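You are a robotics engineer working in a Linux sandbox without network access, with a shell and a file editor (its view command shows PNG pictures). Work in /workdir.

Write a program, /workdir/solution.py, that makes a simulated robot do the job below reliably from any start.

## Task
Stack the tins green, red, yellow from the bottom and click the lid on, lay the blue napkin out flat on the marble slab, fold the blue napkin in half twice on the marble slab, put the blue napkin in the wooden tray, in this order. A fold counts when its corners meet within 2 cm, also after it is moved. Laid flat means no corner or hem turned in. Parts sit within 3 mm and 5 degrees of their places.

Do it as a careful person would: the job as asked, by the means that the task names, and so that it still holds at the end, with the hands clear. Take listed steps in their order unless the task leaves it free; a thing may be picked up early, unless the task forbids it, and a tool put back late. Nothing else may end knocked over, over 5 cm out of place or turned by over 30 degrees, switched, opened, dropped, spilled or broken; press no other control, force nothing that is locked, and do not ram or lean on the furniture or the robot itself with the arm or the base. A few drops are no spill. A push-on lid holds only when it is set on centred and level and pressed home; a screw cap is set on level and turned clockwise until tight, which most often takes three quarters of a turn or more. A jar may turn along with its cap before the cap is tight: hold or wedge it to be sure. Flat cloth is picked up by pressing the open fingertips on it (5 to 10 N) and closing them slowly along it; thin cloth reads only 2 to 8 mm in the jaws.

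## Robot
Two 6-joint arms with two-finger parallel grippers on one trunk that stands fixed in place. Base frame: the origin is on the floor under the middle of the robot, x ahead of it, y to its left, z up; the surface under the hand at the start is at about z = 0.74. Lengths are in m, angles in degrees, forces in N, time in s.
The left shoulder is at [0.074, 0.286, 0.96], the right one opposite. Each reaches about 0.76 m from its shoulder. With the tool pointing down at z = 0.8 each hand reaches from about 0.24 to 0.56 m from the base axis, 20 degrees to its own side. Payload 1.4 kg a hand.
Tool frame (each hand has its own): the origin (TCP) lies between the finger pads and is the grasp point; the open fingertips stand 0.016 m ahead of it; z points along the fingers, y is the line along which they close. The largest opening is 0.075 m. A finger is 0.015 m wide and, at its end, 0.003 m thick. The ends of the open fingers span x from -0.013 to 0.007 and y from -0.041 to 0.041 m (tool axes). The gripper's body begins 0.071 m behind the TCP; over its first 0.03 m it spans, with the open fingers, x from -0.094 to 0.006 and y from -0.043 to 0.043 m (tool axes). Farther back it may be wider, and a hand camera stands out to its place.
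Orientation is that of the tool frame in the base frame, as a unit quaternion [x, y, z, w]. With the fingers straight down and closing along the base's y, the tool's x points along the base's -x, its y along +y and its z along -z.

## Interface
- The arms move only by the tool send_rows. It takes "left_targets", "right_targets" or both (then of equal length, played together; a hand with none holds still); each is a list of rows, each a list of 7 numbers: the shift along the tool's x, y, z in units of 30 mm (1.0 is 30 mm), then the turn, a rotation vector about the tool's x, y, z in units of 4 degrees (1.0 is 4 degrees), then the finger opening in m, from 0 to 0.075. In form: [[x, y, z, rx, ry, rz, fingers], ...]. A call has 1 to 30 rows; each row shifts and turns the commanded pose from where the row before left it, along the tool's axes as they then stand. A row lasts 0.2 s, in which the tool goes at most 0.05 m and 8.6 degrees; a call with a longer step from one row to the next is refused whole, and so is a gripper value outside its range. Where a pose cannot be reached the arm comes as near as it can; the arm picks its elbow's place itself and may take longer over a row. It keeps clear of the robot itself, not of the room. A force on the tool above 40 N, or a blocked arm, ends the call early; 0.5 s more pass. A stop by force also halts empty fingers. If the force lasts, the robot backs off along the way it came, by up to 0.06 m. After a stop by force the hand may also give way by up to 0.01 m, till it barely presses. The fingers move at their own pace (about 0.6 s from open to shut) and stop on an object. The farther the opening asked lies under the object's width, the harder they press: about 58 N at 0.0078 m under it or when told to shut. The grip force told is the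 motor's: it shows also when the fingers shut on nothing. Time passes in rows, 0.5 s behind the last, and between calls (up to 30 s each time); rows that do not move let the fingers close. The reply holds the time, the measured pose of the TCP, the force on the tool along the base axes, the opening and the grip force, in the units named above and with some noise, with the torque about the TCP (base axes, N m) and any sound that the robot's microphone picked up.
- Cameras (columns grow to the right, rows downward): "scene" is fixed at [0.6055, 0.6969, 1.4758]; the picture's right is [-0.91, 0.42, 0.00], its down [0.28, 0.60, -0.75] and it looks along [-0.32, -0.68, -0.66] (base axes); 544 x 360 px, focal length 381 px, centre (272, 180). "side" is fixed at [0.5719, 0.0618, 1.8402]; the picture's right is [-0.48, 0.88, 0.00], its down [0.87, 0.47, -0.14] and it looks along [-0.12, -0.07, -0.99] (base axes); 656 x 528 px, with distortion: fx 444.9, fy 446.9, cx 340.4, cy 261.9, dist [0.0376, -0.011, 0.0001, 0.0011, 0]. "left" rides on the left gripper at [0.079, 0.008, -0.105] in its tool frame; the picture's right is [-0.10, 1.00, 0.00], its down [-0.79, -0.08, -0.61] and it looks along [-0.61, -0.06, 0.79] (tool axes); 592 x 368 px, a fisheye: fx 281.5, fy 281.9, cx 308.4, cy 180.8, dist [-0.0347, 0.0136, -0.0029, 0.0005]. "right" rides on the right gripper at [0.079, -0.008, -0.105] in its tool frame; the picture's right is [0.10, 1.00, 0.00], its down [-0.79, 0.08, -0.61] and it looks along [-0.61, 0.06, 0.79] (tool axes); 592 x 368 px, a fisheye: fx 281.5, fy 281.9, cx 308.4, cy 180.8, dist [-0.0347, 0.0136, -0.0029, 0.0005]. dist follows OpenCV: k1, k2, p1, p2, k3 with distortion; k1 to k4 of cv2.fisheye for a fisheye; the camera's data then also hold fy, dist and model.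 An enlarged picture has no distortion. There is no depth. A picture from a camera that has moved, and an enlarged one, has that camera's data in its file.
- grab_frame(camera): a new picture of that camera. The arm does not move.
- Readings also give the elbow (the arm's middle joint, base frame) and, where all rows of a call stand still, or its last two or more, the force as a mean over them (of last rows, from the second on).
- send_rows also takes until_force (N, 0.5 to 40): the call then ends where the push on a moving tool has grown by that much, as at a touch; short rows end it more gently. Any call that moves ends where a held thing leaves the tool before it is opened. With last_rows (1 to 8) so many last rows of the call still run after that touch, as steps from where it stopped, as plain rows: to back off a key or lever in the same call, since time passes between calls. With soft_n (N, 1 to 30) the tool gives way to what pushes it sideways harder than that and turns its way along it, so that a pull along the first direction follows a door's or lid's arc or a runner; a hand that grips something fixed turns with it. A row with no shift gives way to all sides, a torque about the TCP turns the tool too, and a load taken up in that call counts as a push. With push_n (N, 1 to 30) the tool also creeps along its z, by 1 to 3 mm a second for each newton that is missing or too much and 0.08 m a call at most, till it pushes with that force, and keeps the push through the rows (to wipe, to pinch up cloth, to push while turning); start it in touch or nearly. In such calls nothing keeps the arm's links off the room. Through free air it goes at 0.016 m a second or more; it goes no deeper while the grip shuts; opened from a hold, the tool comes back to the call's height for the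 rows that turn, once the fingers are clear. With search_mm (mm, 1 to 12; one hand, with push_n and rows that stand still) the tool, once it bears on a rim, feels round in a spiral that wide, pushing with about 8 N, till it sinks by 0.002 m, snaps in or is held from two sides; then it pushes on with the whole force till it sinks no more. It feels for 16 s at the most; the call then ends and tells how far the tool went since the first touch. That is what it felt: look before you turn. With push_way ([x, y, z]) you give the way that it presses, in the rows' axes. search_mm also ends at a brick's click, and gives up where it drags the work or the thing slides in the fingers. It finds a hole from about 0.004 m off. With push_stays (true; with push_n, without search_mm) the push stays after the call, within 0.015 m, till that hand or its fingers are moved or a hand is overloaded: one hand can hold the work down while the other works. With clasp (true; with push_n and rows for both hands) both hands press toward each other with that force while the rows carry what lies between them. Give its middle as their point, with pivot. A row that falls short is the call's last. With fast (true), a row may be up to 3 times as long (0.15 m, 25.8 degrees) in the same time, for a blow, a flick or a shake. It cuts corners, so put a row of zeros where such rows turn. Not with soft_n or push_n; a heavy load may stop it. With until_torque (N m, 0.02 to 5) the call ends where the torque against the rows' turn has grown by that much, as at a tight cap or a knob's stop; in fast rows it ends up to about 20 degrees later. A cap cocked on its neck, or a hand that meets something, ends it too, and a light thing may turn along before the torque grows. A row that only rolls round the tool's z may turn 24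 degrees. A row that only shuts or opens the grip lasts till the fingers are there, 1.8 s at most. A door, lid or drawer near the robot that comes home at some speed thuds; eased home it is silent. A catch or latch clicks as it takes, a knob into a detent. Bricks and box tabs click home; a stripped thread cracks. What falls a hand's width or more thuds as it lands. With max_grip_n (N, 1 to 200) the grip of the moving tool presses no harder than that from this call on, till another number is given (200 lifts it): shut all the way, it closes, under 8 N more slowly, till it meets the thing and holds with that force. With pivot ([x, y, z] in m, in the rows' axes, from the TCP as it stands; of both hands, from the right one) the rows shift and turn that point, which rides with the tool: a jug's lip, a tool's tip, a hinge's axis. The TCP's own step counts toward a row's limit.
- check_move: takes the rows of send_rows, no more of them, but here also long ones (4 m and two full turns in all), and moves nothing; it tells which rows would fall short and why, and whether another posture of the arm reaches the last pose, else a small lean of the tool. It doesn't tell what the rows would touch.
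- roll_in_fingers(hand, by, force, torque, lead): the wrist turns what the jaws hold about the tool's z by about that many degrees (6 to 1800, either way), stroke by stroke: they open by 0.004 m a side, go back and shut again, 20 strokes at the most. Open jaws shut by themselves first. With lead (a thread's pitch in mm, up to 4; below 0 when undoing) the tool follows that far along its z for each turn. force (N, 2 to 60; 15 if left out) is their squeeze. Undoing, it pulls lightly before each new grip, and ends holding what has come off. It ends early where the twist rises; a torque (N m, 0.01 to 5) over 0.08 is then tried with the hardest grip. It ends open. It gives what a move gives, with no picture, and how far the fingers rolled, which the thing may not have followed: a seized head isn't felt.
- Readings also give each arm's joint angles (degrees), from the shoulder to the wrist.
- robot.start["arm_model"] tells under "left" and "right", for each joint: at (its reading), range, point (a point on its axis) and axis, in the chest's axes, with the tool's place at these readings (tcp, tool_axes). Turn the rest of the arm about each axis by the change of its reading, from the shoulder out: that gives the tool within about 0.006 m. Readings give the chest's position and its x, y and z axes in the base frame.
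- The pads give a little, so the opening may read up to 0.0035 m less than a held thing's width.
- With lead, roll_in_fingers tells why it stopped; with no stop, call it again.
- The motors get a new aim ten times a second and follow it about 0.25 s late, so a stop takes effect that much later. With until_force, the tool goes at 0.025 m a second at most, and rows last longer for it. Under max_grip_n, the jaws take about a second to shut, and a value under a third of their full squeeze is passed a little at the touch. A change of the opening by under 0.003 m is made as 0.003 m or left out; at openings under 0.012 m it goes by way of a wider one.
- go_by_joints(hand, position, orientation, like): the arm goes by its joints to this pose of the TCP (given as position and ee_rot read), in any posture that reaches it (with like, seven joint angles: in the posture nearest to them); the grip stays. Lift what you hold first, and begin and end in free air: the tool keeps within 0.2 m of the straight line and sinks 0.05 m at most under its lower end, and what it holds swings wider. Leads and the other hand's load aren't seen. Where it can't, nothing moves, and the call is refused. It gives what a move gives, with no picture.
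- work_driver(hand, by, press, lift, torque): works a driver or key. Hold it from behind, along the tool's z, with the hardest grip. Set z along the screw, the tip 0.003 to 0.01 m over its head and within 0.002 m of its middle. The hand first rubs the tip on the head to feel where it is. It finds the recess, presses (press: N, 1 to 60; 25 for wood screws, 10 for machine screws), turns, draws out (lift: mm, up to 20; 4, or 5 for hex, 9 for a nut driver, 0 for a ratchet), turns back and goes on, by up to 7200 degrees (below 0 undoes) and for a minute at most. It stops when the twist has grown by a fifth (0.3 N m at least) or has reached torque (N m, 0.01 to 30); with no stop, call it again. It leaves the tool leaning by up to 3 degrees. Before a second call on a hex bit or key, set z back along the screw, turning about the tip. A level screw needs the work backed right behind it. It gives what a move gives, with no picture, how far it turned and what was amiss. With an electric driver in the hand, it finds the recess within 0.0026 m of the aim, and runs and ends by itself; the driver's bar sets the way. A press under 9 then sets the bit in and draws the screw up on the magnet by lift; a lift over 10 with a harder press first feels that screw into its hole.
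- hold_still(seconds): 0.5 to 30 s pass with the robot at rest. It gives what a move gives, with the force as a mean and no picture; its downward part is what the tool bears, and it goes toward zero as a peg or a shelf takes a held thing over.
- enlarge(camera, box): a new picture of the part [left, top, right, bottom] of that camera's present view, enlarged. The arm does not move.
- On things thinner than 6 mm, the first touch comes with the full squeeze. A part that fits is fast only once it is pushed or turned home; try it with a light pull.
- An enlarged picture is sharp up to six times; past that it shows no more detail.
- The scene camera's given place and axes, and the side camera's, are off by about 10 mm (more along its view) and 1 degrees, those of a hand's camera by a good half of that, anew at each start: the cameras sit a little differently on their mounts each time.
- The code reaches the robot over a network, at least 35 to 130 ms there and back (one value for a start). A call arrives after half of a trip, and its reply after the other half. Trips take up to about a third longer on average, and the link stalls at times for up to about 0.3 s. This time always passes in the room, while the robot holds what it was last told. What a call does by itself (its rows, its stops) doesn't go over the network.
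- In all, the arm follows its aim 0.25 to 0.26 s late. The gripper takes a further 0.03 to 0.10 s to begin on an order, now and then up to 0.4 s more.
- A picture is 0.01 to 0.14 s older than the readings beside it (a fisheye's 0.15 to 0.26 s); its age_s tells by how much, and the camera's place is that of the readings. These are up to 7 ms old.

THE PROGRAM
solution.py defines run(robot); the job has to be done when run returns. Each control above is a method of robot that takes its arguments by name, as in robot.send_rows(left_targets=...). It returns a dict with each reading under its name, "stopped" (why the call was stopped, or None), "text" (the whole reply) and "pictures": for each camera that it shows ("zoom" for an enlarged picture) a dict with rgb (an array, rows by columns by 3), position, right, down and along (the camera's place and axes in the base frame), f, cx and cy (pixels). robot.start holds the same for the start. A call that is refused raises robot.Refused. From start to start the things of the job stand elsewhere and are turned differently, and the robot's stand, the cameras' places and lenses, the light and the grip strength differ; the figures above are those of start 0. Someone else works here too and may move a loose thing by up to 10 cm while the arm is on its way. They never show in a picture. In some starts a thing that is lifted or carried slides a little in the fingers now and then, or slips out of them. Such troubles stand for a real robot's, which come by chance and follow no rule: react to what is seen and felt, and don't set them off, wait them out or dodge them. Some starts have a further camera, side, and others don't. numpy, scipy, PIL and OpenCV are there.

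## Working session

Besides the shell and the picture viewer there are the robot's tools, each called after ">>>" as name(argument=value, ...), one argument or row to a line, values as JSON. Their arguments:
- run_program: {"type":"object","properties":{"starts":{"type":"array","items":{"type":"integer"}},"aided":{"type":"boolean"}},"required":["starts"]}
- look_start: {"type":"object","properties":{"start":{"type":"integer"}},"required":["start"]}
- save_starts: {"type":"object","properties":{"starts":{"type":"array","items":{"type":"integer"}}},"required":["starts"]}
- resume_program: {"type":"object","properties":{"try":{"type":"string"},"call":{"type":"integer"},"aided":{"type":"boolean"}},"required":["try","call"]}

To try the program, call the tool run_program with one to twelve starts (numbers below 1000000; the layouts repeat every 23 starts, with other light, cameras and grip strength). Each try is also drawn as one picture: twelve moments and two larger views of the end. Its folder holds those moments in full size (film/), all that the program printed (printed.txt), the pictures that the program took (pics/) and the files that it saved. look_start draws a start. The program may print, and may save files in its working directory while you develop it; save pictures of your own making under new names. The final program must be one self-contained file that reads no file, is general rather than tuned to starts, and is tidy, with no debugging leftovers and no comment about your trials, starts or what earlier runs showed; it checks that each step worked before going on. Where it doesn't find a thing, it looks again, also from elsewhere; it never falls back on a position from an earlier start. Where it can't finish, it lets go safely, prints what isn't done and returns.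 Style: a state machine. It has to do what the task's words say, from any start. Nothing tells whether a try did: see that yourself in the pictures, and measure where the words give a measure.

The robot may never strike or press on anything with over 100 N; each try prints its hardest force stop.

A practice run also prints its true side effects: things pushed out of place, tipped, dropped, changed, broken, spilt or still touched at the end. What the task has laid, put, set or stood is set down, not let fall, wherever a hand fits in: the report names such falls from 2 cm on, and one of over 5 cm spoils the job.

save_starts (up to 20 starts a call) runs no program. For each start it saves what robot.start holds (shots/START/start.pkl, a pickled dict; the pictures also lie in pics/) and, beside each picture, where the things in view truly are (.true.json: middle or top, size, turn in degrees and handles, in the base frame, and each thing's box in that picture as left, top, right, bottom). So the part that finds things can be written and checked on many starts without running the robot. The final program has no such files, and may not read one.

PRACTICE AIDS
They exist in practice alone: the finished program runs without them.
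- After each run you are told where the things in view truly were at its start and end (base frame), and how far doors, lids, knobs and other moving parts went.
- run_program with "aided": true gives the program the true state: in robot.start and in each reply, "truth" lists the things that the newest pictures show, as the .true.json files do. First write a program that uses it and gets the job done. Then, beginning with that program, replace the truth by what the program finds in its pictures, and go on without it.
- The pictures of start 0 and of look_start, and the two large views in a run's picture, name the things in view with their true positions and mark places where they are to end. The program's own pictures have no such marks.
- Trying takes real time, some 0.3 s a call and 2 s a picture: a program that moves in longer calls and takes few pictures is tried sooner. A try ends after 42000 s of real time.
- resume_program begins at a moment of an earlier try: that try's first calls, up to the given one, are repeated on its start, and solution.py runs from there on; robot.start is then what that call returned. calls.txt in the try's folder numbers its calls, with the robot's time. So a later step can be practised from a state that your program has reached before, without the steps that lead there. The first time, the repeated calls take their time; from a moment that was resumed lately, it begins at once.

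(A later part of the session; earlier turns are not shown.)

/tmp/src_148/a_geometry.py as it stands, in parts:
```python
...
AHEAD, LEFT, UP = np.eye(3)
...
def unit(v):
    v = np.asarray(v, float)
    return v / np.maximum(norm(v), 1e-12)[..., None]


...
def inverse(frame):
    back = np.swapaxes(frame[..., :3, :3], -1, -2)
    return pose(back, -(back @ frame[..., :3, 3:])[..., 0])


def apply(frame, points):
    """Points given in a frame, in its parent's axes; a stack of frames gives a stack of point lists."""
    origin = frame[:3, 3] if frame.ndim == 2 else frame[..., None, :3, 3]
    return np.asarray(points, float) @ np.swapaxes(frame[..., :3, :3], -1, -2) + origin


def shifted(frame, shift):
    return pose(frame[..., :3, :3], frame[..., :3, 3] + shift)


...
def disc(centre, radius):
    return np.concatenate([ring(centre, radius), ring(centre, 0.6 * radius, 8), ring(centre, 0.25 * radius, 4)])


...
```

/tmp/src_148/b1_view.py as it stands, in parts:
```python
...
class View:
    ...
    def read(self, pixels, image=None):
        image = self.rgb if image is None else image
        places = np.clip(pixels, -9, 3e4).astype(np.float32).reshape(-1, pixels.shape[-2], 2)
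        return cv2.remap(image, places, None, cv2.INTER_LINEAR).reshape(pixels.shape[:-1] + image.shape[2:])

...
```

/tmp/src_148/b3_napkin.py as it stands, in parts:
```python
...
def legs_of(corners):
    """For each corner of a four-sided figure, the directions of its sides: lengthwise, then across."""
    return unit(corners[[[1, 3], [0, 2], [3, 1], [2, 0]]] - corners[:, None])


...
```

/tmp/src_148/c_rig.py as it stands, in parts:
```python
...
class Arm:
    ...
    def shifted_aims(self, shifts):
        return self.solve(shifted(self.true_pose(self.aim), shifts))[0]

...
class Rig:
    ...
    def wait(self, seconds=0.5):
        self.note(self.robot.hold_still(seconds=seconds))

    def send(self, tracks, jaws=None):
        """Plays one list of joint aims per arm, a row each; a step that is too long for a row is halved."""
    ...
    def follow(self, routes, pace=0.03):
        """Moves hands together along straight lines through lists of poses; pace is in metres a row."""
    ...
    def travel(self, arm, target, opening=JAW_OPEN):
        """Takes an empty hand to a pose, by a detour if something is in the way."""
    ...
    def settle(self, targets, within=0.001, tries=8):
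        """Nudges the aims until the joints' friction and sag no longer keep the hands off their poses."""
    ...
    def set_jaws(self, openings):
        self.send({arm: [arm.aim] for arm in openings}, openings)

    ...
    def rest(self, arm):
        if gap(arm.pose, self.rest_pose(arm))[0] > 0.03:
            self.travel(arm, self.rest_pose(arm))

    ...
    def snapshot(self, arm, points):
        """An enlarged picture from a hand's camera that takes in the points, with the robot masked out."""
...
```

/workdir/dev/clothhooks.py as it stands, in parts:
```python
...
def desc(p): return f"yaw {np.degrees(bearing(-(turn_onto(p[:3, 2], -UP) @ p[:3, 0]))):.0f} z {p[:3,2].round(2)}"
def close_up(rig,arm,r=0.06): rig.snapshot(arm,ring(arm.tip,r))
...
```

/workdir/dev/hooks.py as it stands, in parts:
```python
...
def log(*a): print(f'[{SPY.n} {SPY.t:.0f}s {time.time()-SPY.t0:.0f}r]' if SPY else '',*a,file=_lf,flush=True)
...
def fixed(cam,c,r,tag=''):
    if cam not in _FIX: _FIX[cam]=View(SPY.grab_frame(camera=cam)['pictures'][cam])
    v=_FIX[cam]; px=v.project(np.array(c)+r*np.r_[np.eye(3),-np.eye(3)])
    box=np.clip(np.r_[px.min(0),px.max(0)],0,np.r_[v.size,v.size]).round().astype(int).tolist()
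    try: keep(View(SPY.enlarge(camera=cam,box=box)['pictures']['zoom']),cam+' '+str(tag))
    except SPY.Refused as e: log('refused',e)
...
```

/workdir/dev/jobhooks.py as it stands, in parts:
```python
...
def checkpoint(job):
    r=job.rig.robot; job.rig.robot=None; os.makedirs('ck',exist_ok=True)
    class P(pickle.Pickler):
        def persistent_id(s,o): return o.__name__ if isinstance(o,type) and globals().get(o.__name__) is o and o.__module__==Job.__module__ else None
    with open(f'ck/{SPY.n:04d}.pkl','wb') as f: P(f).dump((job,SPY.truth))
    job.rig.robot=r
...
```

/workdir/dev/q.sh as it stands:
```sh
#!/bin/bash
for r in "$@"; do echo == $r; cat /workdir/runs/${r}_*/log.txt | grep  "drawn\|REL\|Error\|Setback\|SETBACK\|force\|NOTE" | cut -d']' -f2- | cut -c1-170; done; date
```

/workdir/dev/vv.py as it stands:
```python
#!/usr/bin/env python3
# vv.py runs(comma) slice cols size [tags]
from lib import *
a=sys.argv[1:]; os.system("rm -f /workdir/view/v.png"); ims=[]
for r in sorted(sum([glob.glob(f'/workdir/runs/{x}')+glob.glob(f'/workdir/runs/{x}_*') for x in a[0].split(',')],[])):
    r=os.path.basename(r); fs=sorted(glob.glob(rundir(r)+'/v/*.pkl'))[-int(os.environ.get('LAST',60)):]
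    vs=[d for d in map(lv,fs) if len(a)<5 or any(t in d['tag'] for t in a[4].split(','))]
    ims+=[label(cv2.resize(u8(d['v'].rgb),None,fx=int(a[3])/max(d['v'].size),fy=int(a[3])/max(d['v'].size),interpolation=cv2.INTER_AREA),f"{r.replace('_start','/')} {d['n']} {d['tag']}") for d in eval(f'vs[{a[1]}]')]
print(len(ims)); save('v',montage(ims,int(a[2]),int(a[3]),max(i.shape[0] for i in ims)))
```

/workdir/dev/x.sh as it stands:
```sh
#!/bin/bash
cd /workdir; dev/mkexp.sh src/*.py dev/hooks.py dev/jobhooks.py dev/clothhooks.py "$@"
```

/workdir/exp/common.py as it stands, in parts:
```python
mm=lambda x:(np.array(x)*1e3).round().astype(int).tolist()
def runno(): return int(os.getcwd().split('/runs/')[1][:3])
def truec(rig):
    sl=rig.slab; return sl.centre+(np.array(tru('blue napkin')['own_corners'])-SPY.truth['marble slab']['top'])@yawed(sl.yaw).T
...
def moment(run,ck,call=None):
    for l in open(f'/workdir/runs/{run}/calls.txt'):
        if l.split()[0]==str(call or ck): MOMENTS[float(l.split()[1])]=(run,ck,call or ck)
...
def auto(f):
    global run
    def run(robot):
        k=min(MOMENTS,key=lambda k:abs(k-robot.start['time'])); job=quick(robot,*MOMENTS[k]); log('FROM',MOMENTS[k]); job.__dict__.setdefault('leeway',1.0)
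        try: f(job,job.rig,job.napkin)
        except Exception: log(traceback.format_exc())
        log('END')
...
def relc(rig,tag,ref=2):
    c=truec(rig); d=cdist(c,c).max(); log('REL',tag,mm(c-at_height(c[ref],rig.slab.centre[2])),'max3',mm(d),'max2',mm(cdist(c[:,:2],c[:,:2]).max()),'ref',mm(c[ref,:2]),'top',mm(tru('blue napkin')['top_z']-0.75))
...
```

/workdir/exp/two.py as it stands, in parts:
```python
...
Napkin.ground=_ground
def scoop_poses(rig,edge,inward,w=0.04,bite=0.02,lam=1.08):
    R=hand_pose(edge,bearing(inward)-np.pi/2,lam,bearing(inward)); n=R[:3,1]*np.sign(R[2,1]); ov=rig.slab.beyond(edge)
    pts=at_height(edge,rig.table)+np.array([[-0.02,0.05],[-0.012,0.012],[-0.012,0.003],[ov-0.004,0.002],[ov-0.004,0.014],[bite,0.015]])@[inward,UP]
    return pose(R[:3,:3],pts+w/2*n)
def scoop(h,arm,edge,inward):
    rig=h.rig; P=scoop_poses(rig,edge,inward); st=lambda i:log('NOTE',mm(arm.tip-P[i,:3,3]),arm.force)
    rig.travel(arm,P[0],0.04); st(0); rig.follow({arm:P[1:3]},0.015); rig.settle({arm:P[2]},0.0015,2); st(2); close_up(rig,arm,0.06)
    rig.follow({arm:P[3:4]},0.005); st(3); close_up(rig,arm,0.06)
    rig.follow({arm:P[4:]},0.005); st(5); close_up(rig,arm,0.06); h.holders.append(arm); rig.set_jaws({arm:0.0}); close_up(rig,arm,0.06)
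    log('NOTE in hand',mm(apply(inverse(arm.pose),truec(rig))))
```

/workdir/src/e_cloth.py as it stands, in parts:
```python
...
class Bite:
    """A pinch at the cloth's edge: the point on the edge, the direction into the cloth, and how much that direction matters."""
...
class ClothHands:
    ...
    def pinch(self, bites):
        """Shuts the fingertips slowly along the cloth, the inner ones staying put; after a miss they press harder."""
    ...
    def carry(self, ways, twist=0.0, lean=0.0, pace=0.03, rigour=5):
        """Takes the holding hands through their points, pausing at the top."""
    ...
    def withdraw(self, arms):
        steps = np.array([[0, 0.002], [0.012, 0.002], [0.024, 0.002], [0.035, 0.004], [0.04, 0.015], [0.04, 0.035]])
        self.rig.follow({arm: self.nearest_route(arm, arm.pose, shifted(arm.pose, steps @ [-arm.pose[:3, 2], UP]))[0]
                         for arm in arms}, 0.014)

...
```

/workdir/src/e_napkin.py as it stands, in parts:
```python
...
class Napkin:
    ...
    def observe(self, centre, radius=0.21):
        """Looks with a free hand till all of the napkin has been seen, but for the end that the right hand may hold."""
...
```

>>> resume_program(
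  try="162_start15",
  call=342,
  aided=true,
)

```text
start 15: the program ran to its end; ended at 513 s after 13 calls; force stops 0; side effects: none; picture: runs/171_start15/film.png
truly, at the start (base frame, m): green tiffin tin middle [0.295, 0.54, 0.763], turned -90.0 degrees; red tiffin tin middle [0.307, 0.056, 0.763], turned -113.0 degrees; yellow tiffin tin middle [0.277, 0.66, 0.763], turned 119.0 degrees; tiffin lid middle [0.272, -0.083, 0.754], turned 131.0 degrees; blue napkin middle [0.556, 0.024, 0.76], its own corners [[0.559, 0.053, 0.741], [0.631, -0.002, 0.742], [0.59, 0.061, 0.778], [0.464, 0.024, 0.741]], 21% lying open; marble slab top [0.41, 0.29, 0.75], turned -90.0 degrees; lunch tray top [0.468, 0.6, 0.745], turned -89.0 degrees; wooden tray middle [0.468, 0.6, 0.751], turned -89.0 degrees
truly, at the end (base frame, m): green tiffin tin middle [0.295, 0.54, 0.763], turned -90.0 degrees; red tiffin tin middle [0.295, 0.541, 0.803], turned -43.0 degrees; yellow tiffin tin middle [0.295, 0.542, 0.843], turned 121.0 degrees; tiffin lid middle [0.295, 0.542, 0.874], turned -148.0 degrees; blue napkin middle [0.4, 0.206, 0.752], its own corners [[0.559, 0.137, 0.751], [0.554, 0.135, 0.751], [0.251, 0.124, 0.753], [0.247, 0.135, 0.752]], 49% lying open; marble slab top [0.41, 0.29, 0.75], turned -90.0 degrees; lunch tray top [0.468, 0.6, 0.745], turned -89.0 degrees; wooden tray middle [0.468, 0.6, 0.751], turned -89.0 degrees
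```

>>> resume_program(
  try="162_start15",
  call=342,
  aided=true,
)

```text
start 15: the program ran to its end; ended at 527 s after 25 calls; force stops 0; side effects: none; picture: runs/172_start15/film.png
truly, at the start (base frame, m): green tiffin tin middle [0.295, 0.54, 0.763], turned -90.0 degrees; red tiffin tin middle [0.307, 0.056, 0.763], turned -113.0 degrees; yellow tiffin tin middle [0.277, 0.66, 0.763], turned 119.0 degrees; tiffin lid middle [0.272, -0.083, 0.754], turned 131.0 degrees; blue napkin middle [0.556, 0.024, 0.76], its own corners [[0.559, 0.053, 0.741], [0.631, -0.002, 0.742], [0.59, 0.061, 0.778], [0.464, 0.024, 0.741]], 21% lying open; marble slab top [0.41, 0.29, 0.75], turned -90.0 degrees; lunch tray top [0.468, 0.6, 0.745], turned -89.0 degrees; wooden tray middle [0.468, 0.6, 0.751], turned -89.0 degrees
truly, at the end (base frame, m): green tiffin tin middle [0.295, 0.54, 0.763], turned -90.0 degrees; red tiffin tin middle [0.295, 0.541, 0.803], turned -43.0 degrees; yellow tiffin tin middle [0.295, 0.542, 0.843], turned 121.0 degrees; tiffin lid middle [0.295, 0.542, 0.874], turned -148.0 degrees; blue napkin middle [0.35, 0.207, 0.754], its own corners [[0.442, 0.148, 0.751], [0.44, 0.147, 0.751], [0.406, 0.119, 0.751], [0.423, 0.139, 0.751]], 27% lying open; marble slab top [0.41, 0.29, 0.75], turned -90.0 degrees; lunch tray top [0.468, 0.6, 0.745], turned -89.0 degrees
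```

>>> resume_program(
  try="165_start15",
  call=340,
  aided=true,
)

```text
start 15: the program ran to its end; ended at 533 s after 13 calls; force stops 0; side effects: none; picture: runs/173_start15/film.png
truly, at the start (base frame, m): green tiffin tin middle [0.295, 0.54, 0.763], turned -90.0 degrees; red tiffin tin middle [0.307, 0.056, 0.763], turned -113.0 degrees; yellow tiffin tin middle [0.277, 0.66, 0.763], turned 119.0 degrees; tiffin lid middle [0.272, -0.083, 0.754], turned 131.0 degrees; blue napkin middle [0.556, 0.024, 0.76], its own corners [[0.559, 0.053, 0.741], [0.631, -0.002, 0.742], [0.59, 0.061, 0.778], [0.464, 0.024, 0.741]], 21% lying open; marble slab top [0.41, 0.29, 0.75], turned -90.0 degrees; lunch tray top [0.468, 0.6, 0.745], turned -89.0 degrees; wooden tray middle [0.468, 0.6, 0.751], turned -89.0 degrees
truly, at the end (base frame, m): green tiffin tin middle [0.295, 0.54, 0.763], turned -90.0 degrees; red tiffin tin middle [0.295, 0.541, 0.803], turned -43.0 degrees; yellow tiffin tin middle [0.295, 0.542, 0.843], turned 121.0 degrees; tiffin lid middle [0.295, 0.542, 0.874], turned -148.0 degrees; blue napkin middle [0.413, 0.234, 0.752], its own corners [[0.537, 0.115, 0.751], [0.531, 0.113, 0.751], [0.243, 0.212, 0.753], [0.246, 0.218, 0.752]], 49% lying open; marble slab top [0.41, 0.29, 0.75], turned -90.0 degrees; lunch tray top [0.468, 0.6, 0.745], turned -89.0 degrees; wooden tray middle [0.468, 0.6, 0.751], turned -89.0 degrees
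```

```bash
cd /workdir/dev && ./q.sh 171 172 173; python3 vv.py 171,172,173 : 5 380
```

```text
== 171
 NOTE [[250, 127, 750], [562, 135, 750], [555, 290, 750], [239, 284, 750]] [[564, 143, 751], [560, 137, 751], [251, 126, 753], [252, 132, 752]]
   drawn [('left', 50.0, [-5, 16, 72], 'yaw -88 z [-0.01 -0.6  -0.8 ]'), ('right', 50.4, [2, -20, 70], 'yaw 91 z [-0.02  0.57 -0.82]')]
    raise Setback("the cloth did not come up in a clean ridge")
<run_path>.Setback: the cloth did not come up in a clean ridge
== 172
 NOTE [[250, 127, 750], [562, 135, 750], [555, 290, 750], [239, 284, 750]] [[564, 143, 751], [560, 137, 751], [251, 126, 753], [252, 132, 752]]
   drawn [('left', 2.4, [-2, -4, 5], 'yaw -89 z [ 0.01 -0.58 -0.81]'), ('right', 2.8, [0, 1, 3], 'yaw 91 z [-0.02  0.58 -0.82]')]
 REL pinched [[262, 25, 1], [258, 20, 1], [0, 0, 5], [-4, 9, 2]] max3 266 max2 266 ref [280, 123] top 24
 NOTE ['yaw -89 z [ 0.01 -0.58 -0.81]', 'yaw 91 z [-0.02  0.58 -0.82]']
 REL hang [[30, 33, 17], [31, 33, 22], [0, 0, 45], [6, 23, 31]] max3 53 max2 45 ref [523, 126] top 179
 NOTE ['yaw -93 z [ 0.19 -0.59 -0.78]', 'yaw 101 z [ 0.31  0.69 -0.66]']
 REL down [[37, 29, 1], [35, 28, 1], [0, 0, 1], [18, 20, 1]] max3 47 max2 47 ref [406, 122] top 38
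 NOTE ['yaw -96 z [ 0.31 -0.6  -0.74]', 'yaw 111 z [ 0.33  0.74 -0.59]']
 REL released [[36, 29, 1], [34, 28, 1], [0, 0, 1], [17, 20, 1]] max3 46 max2 46 ref [407, 121] top 23
 NOTE ['yaw 40 z [ 0.31  0.24 -0.92]', 'yaw -40 z [ 0.3  -0.25 -0.92]']
== 173
 NOTE [[244, 212, 750], [542, 115, 750], [586, 262, 750], [288, 364, 750]] [[545, 121, 751], [540, 117, 751], [245, 212, 753], [248, 217, 752]]
   drawn [('left', 41.6, [4, 4, 76], 'yaw 72 z [-0.09 -0.29 -0.95]'), ('right', 42.3, [-5, -19, 68], 'yaw 71 z [ 0.17  0.54 -0.82]')]
    raise Setback("the cloth did not come up in a clean ridge")
<run_path>.Setback: the cloth did not come up in a clean ridge
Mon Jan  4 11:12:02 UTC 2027
5
```

View /workdir/view/v.png

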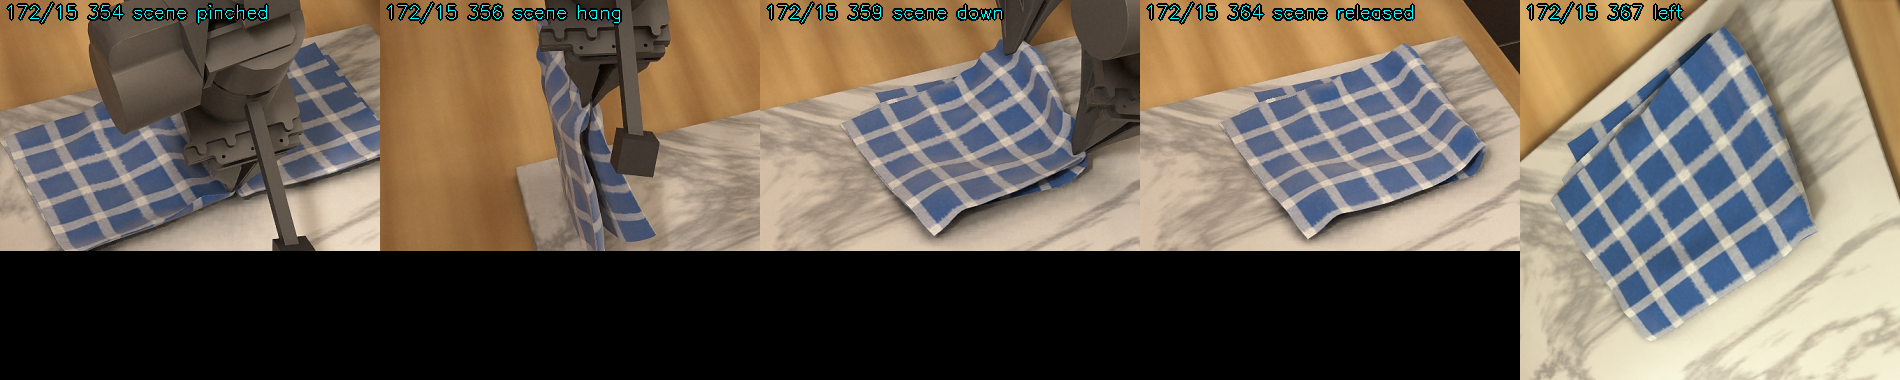

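```bash
cd /workdir/runs; grep -h shut 17[123]_*/log.txt
```

```text
[352 506s 89r]   shut [2.1, 8.0]
[352 502s 40r]   shut [2.4, 2.8]
[350 507s 145r]   shut [5.3, 8.0]
```

```bash
cd /workdir && cat > exp/k.py <<'EOF'
moment('163_start15',343)
def f(job,rig,n):
    r=runno(); h=n.hands; c=n.cloth.corners; sl=rig.slab.centre; L,R=rig.arms
    G=legs_of(c); rig.rest(L); mid=c[:2].mean(0)
    scoop(h,R,c[1]+0.017*G[1][0],G[1][1]); h.pinch({L:Bite(c[0]+0.016*G[0][1],unit([1,0.2]@G[0]),5.0,0.022,np.radians(6))}); close_up(rig,L)
    e=np.array([0.37,sl[1]-0.165,sl[2]]); arms=list(h.holders)
    side={R:np.array([0.061,0,0]),L:np.array([-0.063,0,0])}; log('NOTE',[mm(a.tip-mid) for a in side])
    def shot(t,z=0,rr=0.15): fixed('scene',e+[0,0.07,z],rr,t); relc(rig,t,2); log('NOTE',[(mm(a.tip-e),desc(a.pose)) for a in arms])
    def go(way,lean=0,pace=0.03): h.carry({a:e+side[a]+np.array(way)@[LEFT,UP] for a in arms},0.0,lean,pace,30)
    go([[0.01,0.05],[0.03,0.15],[0.01,0.26],[-0.06,0.31]],-0.6); shot('hang',0.17,0.2); checkpoint(job)
    for i,(run,pace) in enumerate([(0.06,0.03),(0.1,0.03),(0.15,0.03),(0.1,0.015)]):
        if i: go([[0.12,0.28],[0.06,0.31]])
        go([[0.07-run,0.30]]); rig.wait(1)
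        go([[0.07,0.26],[0.125,0.215],[0.16,0.17],[0.16,0.14]],0,pace); t=truec(rig); rig.snapshot(R,disc(e+[0.03,0.03,0],0.09)); relc(rig,f'half {run} {pace}',0)
    t=truec(rig); low=t[t[:,2].argsort()[:2]].mean(0); log('NOTE low',mm(low-e)); e[1]=low[1]; e[0]=low[0]-0.078
    go([[0.115,0.115],[0.085,0.08],[0.045,0.045],[0.017,0.012]],0.5,0.015); shot('down',0,0.11)
    h.holders=[]; rig.set_jaws(dict.fromkeys(arms,0.014)); h.withdraw(arms)
    for a in arms: rig.rest(a)
    shot('released',0,0.11); n.observe(e+0.08*LEFT,0.13)
auto(f)
EOF
sed -i 's/bite=0.02,lam/bite=0.025,lam/' exp/two.py; dev/x.sh exp/common.py exp/two.py exp/k.py
```

```text
(no output)
```

>>> resume_program(
  try="163_start15",
  call=343,
  aided=true,
)

```text
start 15: the program ran to its end; ended at 520 s after 27 calls; force stops 0; side effects: lunch napkin is still touched; picture: runs/174_start15/film.png
truly, at the start (base frame, m): green tiffin tin middle [0.295, 0.54, 0.763], turned -90.0 degrees; red tiffin tin middle [0.307, 0.056, 0.763], turned -113.0 degrees; yellow tiffin tin middle [0.277, 0.66, 0.763], turned 119.0 degrees; tiffin lid middle [0.272, -0.083, 0.754], turned 131.0 degrees; blue napkin middle [0.556, 0.024, 0.76], its own corners [[0.559, 0.053, 0.741], [0.631, -0.002, 0.742], [0.59, 0.061, 0.778], [0.464, 0.024, 0.741]], 21% lying open; marble slab top [0.41, 0.29, 0.75], turned -90.0 degrees; lunch tray top [0.468, 0.6, 0.745], turned -89.0 degrees; wooden tray middle [0.468, 0.6, 0.751], turned -89.0 degrees
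truly, at the end (base frame, m): green tiffin tin middle [0.295, 0.54, 0.763], turned -90.0 degrees; red tiffin tin middle [0.295, 0.541, 0.803], turned -43.0 degrees; yellow tiffin tin middle [0.295, 0.542, 0.843], turned 121.0 degrees; tiffin lid middle [0.295, 0.542, 0.874], turned -148.0 degrees; blue napkin middle [0.306, 0.071, 0.885], its own corners [[0.354, 0.102, 0.741], [0.363, 0.1, 0.741], [0.243, 0.046, 0.951], [0.289, 0.029, 0.907]], 11% lying open; marble slab top [0.41, 0.29, 0.75], turned -90.0 degrees; lunch tray top [0.468, 0.6, 0.745], turned -89.0 degrees
```

```bash
cd /workdir/dev && ./q.sh 174; python3 vv.py 174 : 5 380
```

```text
== 174
 NOTE [5, -1, 4] [-3.4 -1.2  3.3]
 NOTE [1, 0, 0] [-6.5 -4.2  4.2]
 NOTE [8, 0, 7] [ 4.2  0.9 -1.9]
 NOTE [7, 0, 7] [-6.8 -4.3  3.6]
 NOTE in hand [[1, 105, 256], [-4, 103, 252], [15, -6, -29], [-2, -43, -16]]
   drawn [('left', 6.6, [19, 0, 5], 'yaw -80 z [ 0.19 -0.47 -0.86]')]
 NOTE [[71, 34, 29], [-52, 17, 5]]
    raise Setback("the napkin slipped from the fingers")
<run_path>.Setback: the napkin slipped from the fingers
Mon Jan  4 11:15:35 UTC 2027
5
```

View /workdir/view/v.png

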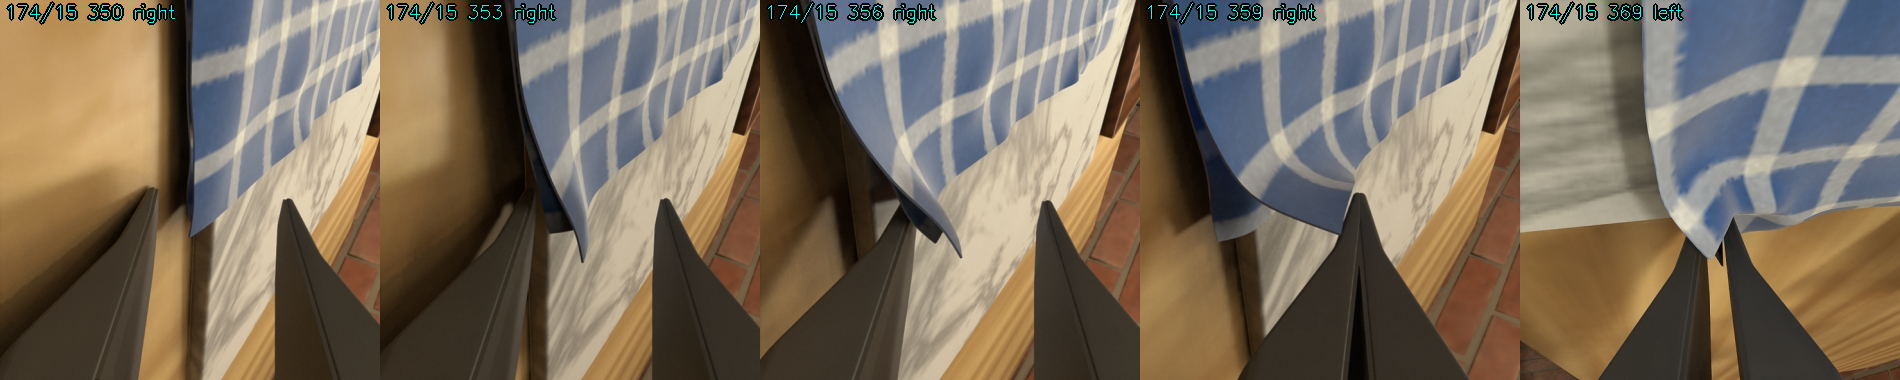

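```bash
cd /workdir && cat >> exp/two.py <<'EOF'
def scoop(h,arm,edge,inward,w=0.03,bite=0.022):
    rig=h.rig; P=scoop_poses(rig,edge,inward,w,bite); st=lambda i:log('NOTE',mm(arm.tip-P[i,:3,3]),arm.force); n=P[0,:3,1]*np.sign(P[0,2,1])
    rig.travel(arm,P[0],w); rig.follow({arm:P[1:3]},0.015); rig.settle({arm:P[2]},0.0012,3); st(2)
    pts=np.concatenate([np.linspace(a,b,4)[1:] for a,b in zip(P[2:,:3,3],P[3:,:3,3])])-P[2,:3,3]
    rig.send({arm:arm.shifted_aims(pts)}); st(5); close_up(rig,arm,0.06); h.holders.append(arm)
    shut=np.array([0.25,0.5,1]); rig.send({arm:arm.shifted_aims(-shut[:,None]*w/2*n)},{arm:(1-shut)*w}); close_up(rig,arm,0.06)
    log('NOTE in hand',mm(apply(inverse(arm.pose),truec(rig))[2:]),arm.opening,mm(arm.tip-edge))
EOF
sed -i 's/c\[1\]+0.017\*G/c[1]+0.026*G/; s/c\[0\]+0.016\*G/c[0]+0.032*G/; s/R:np.array(\[0.061/R:np.array([0.054/; s/e+side\[a\]+np.array(way)@\[LEFT,UP\] for/e+side[a]+np.array(way)@[LEFT,UP]-UP*(0.013 if a is L else 0)*(np.array(way)[:,1:]>0.03) for/' exp/k.py; dev/x.sh exp/common.py exp/two.py exp/k.py
```

```text
(no output)
```

>>> resume_program(
  try="163_start15",
  call=343,
  aided=true,
)

```text
start 15: the program ran to its end; ended at 514 s after 20 calls; force stops 0; side effects: lunch napkin is still touched; picture: runs/175_start15/film.png
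truly, at the start (base frame, m): green tiffin tin middle [0.295, 0.54, 0.763], turned -90.0 degrees; red tiffin tin middle [0.307, 0.056, 0.763], turned -113.0 degrees; yellow tiffin tin middle [0.277, 0.66, 0.763], turned 119.0 degrees; tiffin lid middle [0.272, -0.083, 0.754], turned 131.0 degrees; blue napkin middle [0.556, 0.024, 0.76], its own corners [[0.559, 0.053, 0.741], [0.631, -0.002, 0.742], [0.59, 0.061, 0.778], [0.464, 0.024, 0.741]], 21% lying open; marble slab top [0.41, 0.29, 0.75], turned -90.0 degrees; lunch tray top [0.468, 0.6, 0.745], turned -89.0 degrees; wooden tray middle [0.468, 0.6, 0.751], turned -89.0 degrees
truly, at the end (base frame, m): green tiffin tin middle [0.295, 0.54, 0.763], turned -90.0 degrees; red tiffin tin middle [0.295, 0.541, 0.803], turned -43.0 degrees; yellow tiffin tin middle [0.295, 0.542, 0.843], turned 121.0 degrees; tiffin lid middle [0.295, 0.542, 0.874], turned -148.0 degrees; blue napkin middle [0.371, 0.242, 0.752], its own corners [[0.446, 0.399, 0.751], [0.451, 0.394, 0.751], [0.443, 0.09, 0.765], [0.433, 0.096, 0.762]], 49% lying open; marble slab top [0.41, 0.29, 0.75], turned -90.0 degrees; lunch tray top [0.468, 0.6, 0.745], turned -89.0 degrees
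```

```bash
cd /workdir/dev && ./q.sh 175; python3 vv.py 175 : 6 320
```

```text
== 175
 NOTE [1, 0, 0] [-5.8 -1.7  3.9]
 NOTE [-6, -6, -6] [-5.  -5.5  2.2]
 NOTE in hand [[-29, -2, -20], [-20, -1, -13]] 0.0021 [-1, 19, 7]
   drawn [('left', 24.8, [7, 9, 76], 'yaw -80 z [ 0.14 -0.18 -0.97]')]
    raise Setback("the cloth did not come up between the fingers")
<run_path>.Setback: the cloth did not come up between the fingers
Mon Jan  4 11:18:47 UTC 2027
2
```

View /workdir/view/v.png

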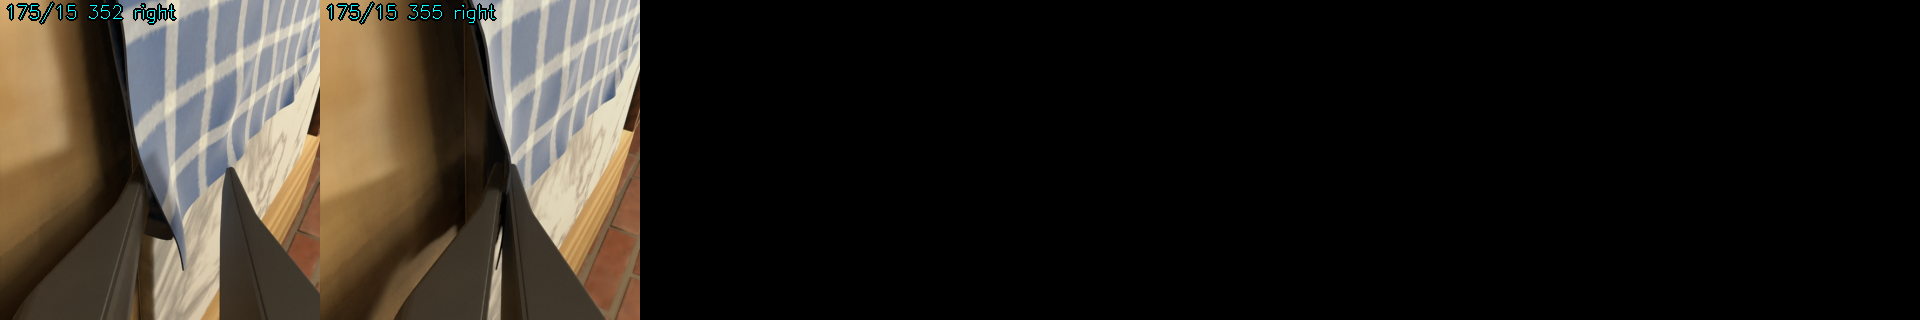

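```bash
cd /workdir && python3 - <<'EOF'
s=open('exp/k.py').read()
s=s.replace("""; h.pinch({L:Bite(c[0]+0.032*G[0][1],unit([1,0.2]@G[0]),5.0,0.022,np.radians(6))}); close_up(rig,L)""","""
    for d in(0.025,0.029,0.022,0.033):
        try: h.pinch({L:Bite(c[0]+0.034*G[0][1],unit([1,0.3]@G[0]),5.0,d,np.radians(8))}); break
        except Setback: pass
    close_up(rig,L)""")
open('exp/k.py','w').write(s)
EOF
dev/x.sh exp/common.py exp/two.py exp/k.py; grep "release at" runs/175*/log.txt
```

```text
[361 510s 81r]   release at [0.0]
```

>>> resume_program(
  try="163_start15",
  call=343,
  aided=true,
)

```text
start 15: the program ran to its end; ended at 607 s after 83 calls; force stops 0; side effects: lunch napkin is still touched; picture: runs/176_start15/film.png
truly, at the start (base frame, m): green tiffin tin middle [0.295, 0.54, 0.763], turned -90.0 degrees; red tiffin tin middle [0.307, 0.056, 0.763], turned -113.0 degrees; yellow tiffin tin middle [0.277, 0.66, 0.763], turned 119.0 degrees; tiffin lid middle [0.272, -0.083, 0.754], turned 131.0 degrees; blue napkin middle [0.556, 0.024, 0.76], its own corners [[0.559, 0.053, 0.741], [0.631, -0.002, 0.742], [0.59, 0.061, 0.778], [0.464, 0.024, 0.741]], 21% lying open; marble slab top [0.41, 0.29, 0.75], turned -90.0 degrees; lunch tray top [0.468, 0.6, 0.745], turned -89.0 degrees; wooden tray middle [0.468, 0.6, 0.751], turned -89.0 degrees
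truly, at the end (base frame, m): green tiffin tin middle [0.295, 0.54, 0.763], turned -90.0 degrees; red tiffin tin middle [0.295, 0.541, 0.803], turned -43.0 degrees; yellow tiffin tin middle [0.295, 0.542, 0.843], turned 121.0 degrees; tiffin lid middle [0.295, 0.542, 0.874], turned -148.0 degrees; blue napkin middle [0.449, 0.241, 0.794], its own corners [[0.502, 0.204, 0.751], [0.452, 0.221, 0.75], [0.453, 0.262, 0.914], [0.443, 0.283, 0.909]], 22% lying open; marble slab top [0.41, 0.29, 0.75], turned -90.0 degrees; lunch tray top [0.468, 0.6, 0.745], turned -89.0 degrees; wooden tray middle [0.468, 0.6, 0.751], turned -89.0 degrees
```

```bash
cd /workdir/dev && ./q.sh 176; python3 vv.py 176 : 6 320
```

```text
== 176
 NOTE [1, 1, 0] [-1.1 -0.7  2.4]
 NOTE [-5, -6, -10] [-2.6 -4.9  0.2]
 NOTE in hand [[-28, -1, -22], [-16, -2, 0]] 0.0021 [0, 20, 6]
   drawn [('left', 24.8, [10, 9, 76], 'yaw -75 z [ 0.2  -0.16 -0.97]')]
   drawn [('left', 24.8, [7, 8, 75], 'yaw -74 z [ 0.16 -0.16 -0.97]')]
   drawn [('left', 24.8, [-8, 5, 75], 'yaw -74 z [ 0.11 -0.16 -0.98]')]
   drawn [('left', 24.8, [12, 12, 77], 'yaw -74 z [ 0.18 -0.15 -0.97]')]
 NOTE [[52, 22, 5], [-54, 48, 77]]
 REL hang [[19, -49, 29], [17, -40, 40], [0, 0, 326], [-9, 19, 311]] max3 302 max2 74 ref [454, 49] top 326
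 NOTE [([57, -57, 313], 'yaw -6 z [ 0.16  0.79 -0.59]')]
 REL half 0.06 0.03 [[0, 0, 1], [28, 88, 1], [-4, 121, 142], [-12, 146, 145]] max3 205 max2 146 ref [458, 137] top 152
 REL half 0.1 0.03 [[0, 0, 1], [14, 89, 1], [-45, 117, 145], [-57, 140, 145]] max3 209 max2 151 ref [504, 144] top 154
 REL half 0.15 0.03 [[0, 0, 1], [0, 19, 1], [-65, 75, 156], [-78, 96, 154]] max3 197 max2 124 ref [525, 191] top 162
 REL half 0.1 0.015 [[0, 0, 1], [-50, 17, 0], [-49, 58, 164], [-59, 79, 159]] max3 186 max2 99 ref [503, 206] top 167
 NOTE low [108, 88, 0]
    raise Setback("no free way for the napkin")
<run_path>.Setback: no free way for the napkin
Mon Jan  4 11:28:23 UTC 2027
8
```

View /workdir/view/v.png

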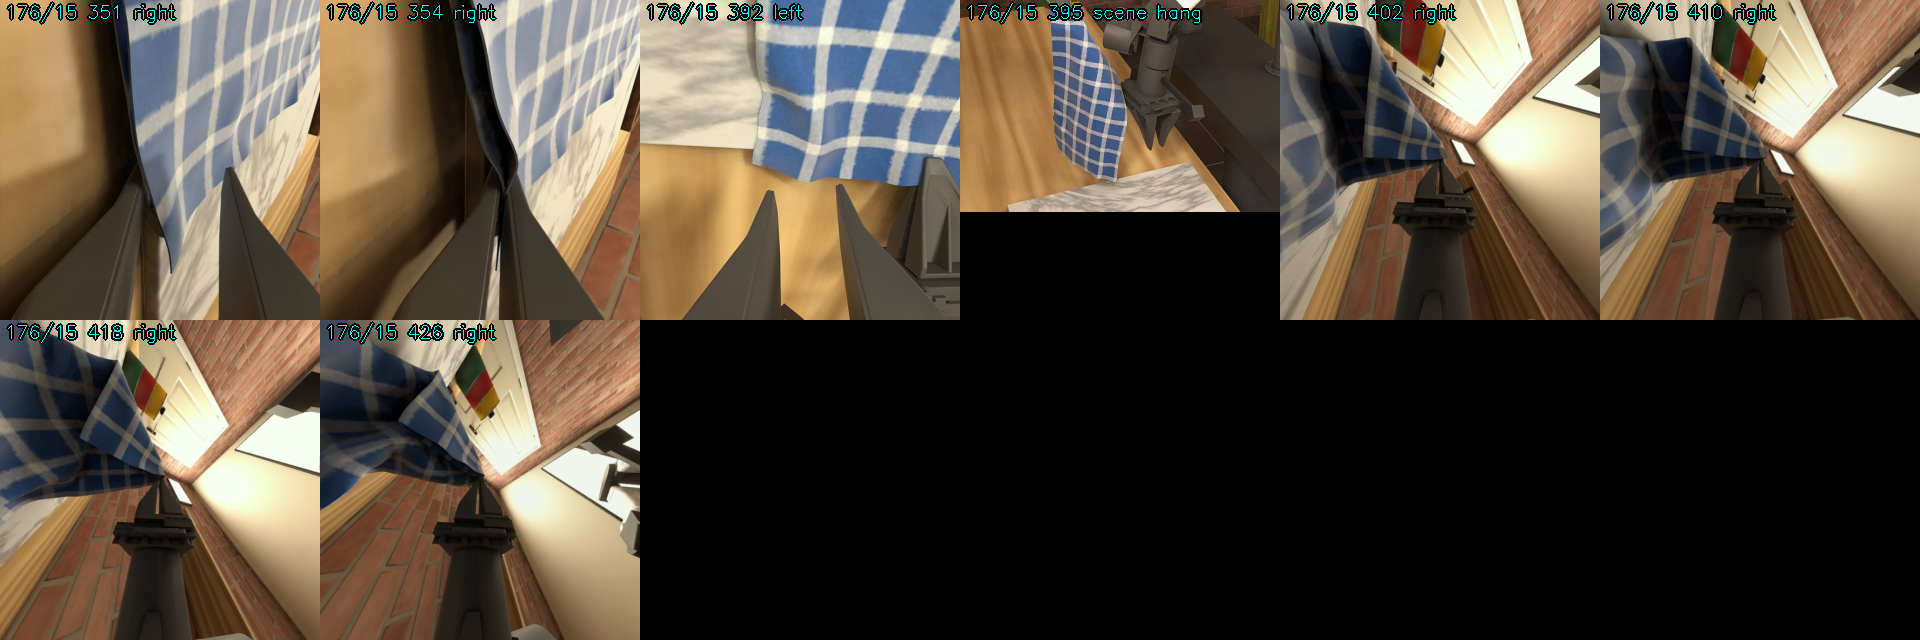

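```bash
cd /workdir && python3 - <<'EOF'
s=open('exp/k.py').read()
s=s.replace("for d in(0.025,0.029,0.022,0.033):","for d in(3,1.5,4.5):").replace("5.0,d,np.radians(8))","5.0,0.023,np.radians(d))").replace("    close_up(rig,L)\n","    close_up(rig,L); assert len(h.holders)==2\n")
s=s.replace("rig.snapshot(R,disc(e+[0.03,0.03,0],0.09)); relc","fixed('scene',e+[0.03,0.08,0.03],0.11,'half'); relc")
open('exp/k.py','w').write(s)
s=open('exp/two.py').read()
s=s.replace("""    pts=np.concatenate([np.linspace(a,b,4)[1:] for a,b in zip(P[2:,:3,3],P[3:,:3,3])])-P[2,:3,3]
    rig.send({arm:arm.shifted_aims(pts)}); st(5)""","""    rig.send({arm:arm.shifted_aims(np.linspace(0,P[3,:3,3]-P[2,:3,3],4)[1:])}); st(3); rig.follow({arm:shifted(P[4:],0.004*UP)},0.006); st(5)""")
open('exp/two.py','w').write(s)
EOF
dev/x.sh exp/common.py exp/two.py exp/k.py
```

```text
(no output)
```

>>> resume_program(
  try="163_start15",
  call=343,
  aided=true,
)

```text
start 15: the program ran to its end; ended at 586 s after 64 calls; force stops 0; side effects: none; picture: runs/177_start15/film.png
truly, at the start (base frame, m): green tiffin tin middle [0.295, 0.54, 0.763], turned -90.0 degrees; red tiffin tin middle [0.307, 0.056, 0.763], turned -113.0 degrees; yellow tiffin tin middle [0.277, 0.66, 0.763], turned 119.0 degrees; tiffin lid middle [0.272, -0.083, 0.754], turned 131.0 degrees; blue napkin middle [0.556, 0.024, 0.76], its own corners [[0.559, 0.053, 0.741], [0.631, -0.002, 0.742], [0.59, 0.061, 0.778], [0.464, 0.024, 0.741]], 21% lying open; marble slab top [0.41, 0.29, 0.75], turned -90.0 degrees; lunch tray top [0.468, 0.6, 0.745], turned -89.0 degrees; wooden tray middle [0.468, 0.6, 0.751], turned -89.0 degrees
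truly, at the end (base frame, m): green tiffin tin middle [0.295, 0.54, 0.763], turned -90.0 degrees; red tiffin tin middle [0.295, 0.541, 0.803], turned -43.0 degrees; yellow tiffin tin middle [0.295, 0.542, 0.843], turned 121.0 degrees; tiffin lid middle [0.295, 0.542, 0.874], turned -148.0 degrees; blue napkin middle [0.323, 0.202, 0.754], its own corners [[0.408, 0.136, 0.751], [0.41, 0.153, 0.753], [0.389, 0.117, 0.751], [0.387, 0.115, 0.751]], 27% lying open; marble slab top [0.41, 0.29, 0.75], turned -90.0 degrees; lunch tray top [0.468, 0.6, 0.745], turned -89.0 degrees
```

```bash
cd /workdir/dev && ./q.sh 177; python3 vv.py 177 : 6 320
```

```text
== 177
 NOTE [1, 1, 0] [-1.1 -0.7  2.4]
 NOTE [1, -2, 1] [-0.5 -2.6  1.6]
 NOTE [7, -1, 9] [-1.7 -1.2  0.1]
 NOTE in hand [[-7, 1, -10], [-4, 1, -10]] 0.0018 [8, 25, 18]
   drawn [('left', 3.8, [19, 2, 4], 'yaw -74 z [ 0.15 -0.27 -0.95]')]
 NOTE [[60, 25, 18], [-51, 38, 4]]
 REL hang [[-24, 14, 5], [-30, 17, 10], [0, 0, 318], [-3, 0, 317]] max3 314 max2 34 ref [438, 63] top 319
 NOTE [([57, -56, 309], 'yaw -4 z [ 0.17  0.65 -0.75]'), ([-63, -57, 294], 'yaw -71 z [ 0.15 -0.76 -0.64]')]
 REL half 0.06 0.03 [[0, 0, 3], [4, 15, 4], [35, 120, 150], [32, 121, 150]] max3 193 max2 125 ref [403, 155] top 155
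 REL half 0.1 0.03 [[0, 0, 2], [7, 17, 4], [41, 139, 155], [38, 140, 154]] max3 211 max2 145 ref [397, 136] top 157
 REL half 0.15 0.03 [[0, 0, 2], [10, 21, 4], [39, 142, 155], [36, 143, 155]] max3 212 max2 147 ref [399, 133] top 157
 REL half 0.1 0.015 [[0, 0, 2], [8, 19, 3], [41, 146, 154], [37, 147, 154]] max3 215 max2 152 ref [396, 128] top 156
 NOTE low [30, 10, 2]
 REL down [[19, -9, 1], [22, 7, 3], [0, 0, 25], [-3, 1, 25]] max3 34 max2 26 ref [389, 147] top 31
 NOTE [([61, 20, 19], 'yaw -11 z [ 0.13  0.81 -0.56]'), ([-64, 18, 12], 'yaw -76 z [-0.01 -0.4  -0.92]')]
 REL released [[19, 19, 1], [21, 36, 3], [0, 0, 1], [-2, -2, 1]] max3 44 max2 44 ref [390, 119] top 17
 NOTE [([-52, -610, 277], 'yaw -41 z [ 0.3  -0.24 -0.92]'), ([-54, 336, 277], 'yaw 40 z [ 0.3   0.24 -0.92]')]
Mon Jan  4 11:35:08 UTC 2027
12
```

View /workdir/view/v.png

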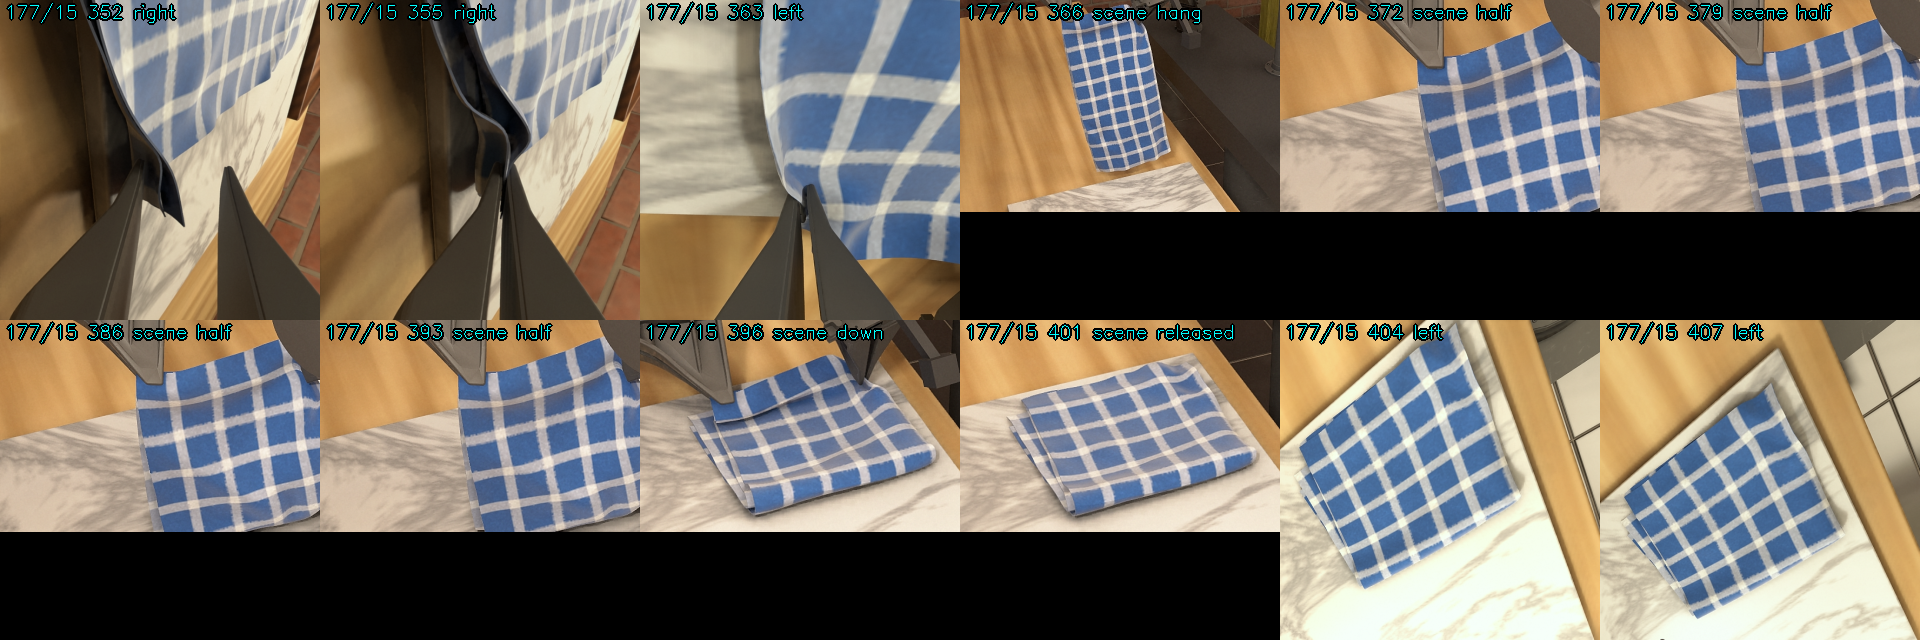

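```bash
cd /workdir && cp exp/k.py exp/z1.py && cat > exp/k.py <<'EOF'
moment('177_start15',366)
def f(job,rig,n):
    h=n.hands; sl=rig.slab.centre; L,R=arms=rig.arms
    e=np.array([0.37,sl[1]-0.165,sl[2]])
    side={R:np.array([0.054,0,0]),L:np.array([-0.063,0,-0.02])}
    def go(way,lean=0,pace=0.03): h.carry({a:e+side[a]+np.array(way)@[LEFT,UP] for a in arms},0.0,lean,pace,30)
    def note(t): fixed('scene',e+[0.03,0.05,0.1],0.16,t); relc(rig,t,0)
    for i,(dx,pace) in enumerate([(0,0.03),(0.016,0.03),(0.016,0.049)]):
        side[L][0]=-0.063-dx
        go([[0.1,0.3],[-0.02,0.345]][i==0:]); rig.snapshot(R,disc(e+[0.05,0,0.1],0.1)); relc(rig,'hang',0); log('NOTE',mm(R.tip-L.tip),L.force,R.force)
        go([[0.045,0.27],[0.11,0.215],[0.16,0.17]],0,pace); note('half')
    go([[0.19,0.17]]); note('dragged'); go([[0.15,0.27]]); note('raised'); go([[0.17,0.285]]); note('raised2')
    go([[0.15,0.345]]); go([[0.085,0.27],[0.02,0.215],[-0.03,0.17]]); note('reverse')
auto(f)
EOF
dev/x.sh exp/common.py exp/two.py exp/k.py
```

```text
(no output)
```

>>> resume_program(
  try="177_start15",
  call=366,
  aided=true,
)

```text
start 15: the program ran to its end; ended at 552 s after 29 calls; force stops 0; side effects: lunch napkin is still touched; picture: runs/178_start15/film.png
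truly, at the start (base frame, m): green tiffin tin middle [0.295, 0.54, 0.763], turned -90.0 degrees; red tiffin tin middle [0.307, 0.056, 0.763], turned -113.0 degrees; yellow tiffin tin middle [0.277, 0.66, 0.763], turned 119.0 degrees; tiffin lid middle [0.272, -0.083, 0.754], turned 131.0 degrees; blue napkin middle [0.556, 0.024, 0.76], its own corners [[0.559, 0.053, 0.741], [0.631, -0.002, 0.742], [0.59, 0.061, 0.778], [0.464, 0.024, 0.741]], 21% lying open; marble slab top [0.41, 0.29, 0.75], turned -90.0 degrees; lunch tray top [0.468, 0.6, 0.745], turned -89.0 degrees; wooden tray middle [0.468, 0.6, 0.751], turned -89.0 degrees
truly, at the end (base frame, m): green tiffin tin middle [0.295, 0.54, 0.763], turned -90.0 degrees; red tiffin tin middle [0.295, 0.541, 0.803], turned -43.0 degrees; yellow tiffin tin middle [0.295, 0.542, 0.843], turned 121.0 degrees; tiffin lid middle [0.295, 0.542, 0.874], turned -148.0 degrees; blue napkin middle [0.348, 0.139, 0.808], its own corners [[0.408, 0.252, 0.751], [0.4, 0.261, 0.751], [0.427, 0.082, 0.925], [0.424, 0.083, 0.924]], 27% lying open; marble slab top [0.41, 0.29, 0.75], turned -90.0 degrees; lunch tray top [0.468, 0.6, 0.745], turned -89.0 degrees
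```

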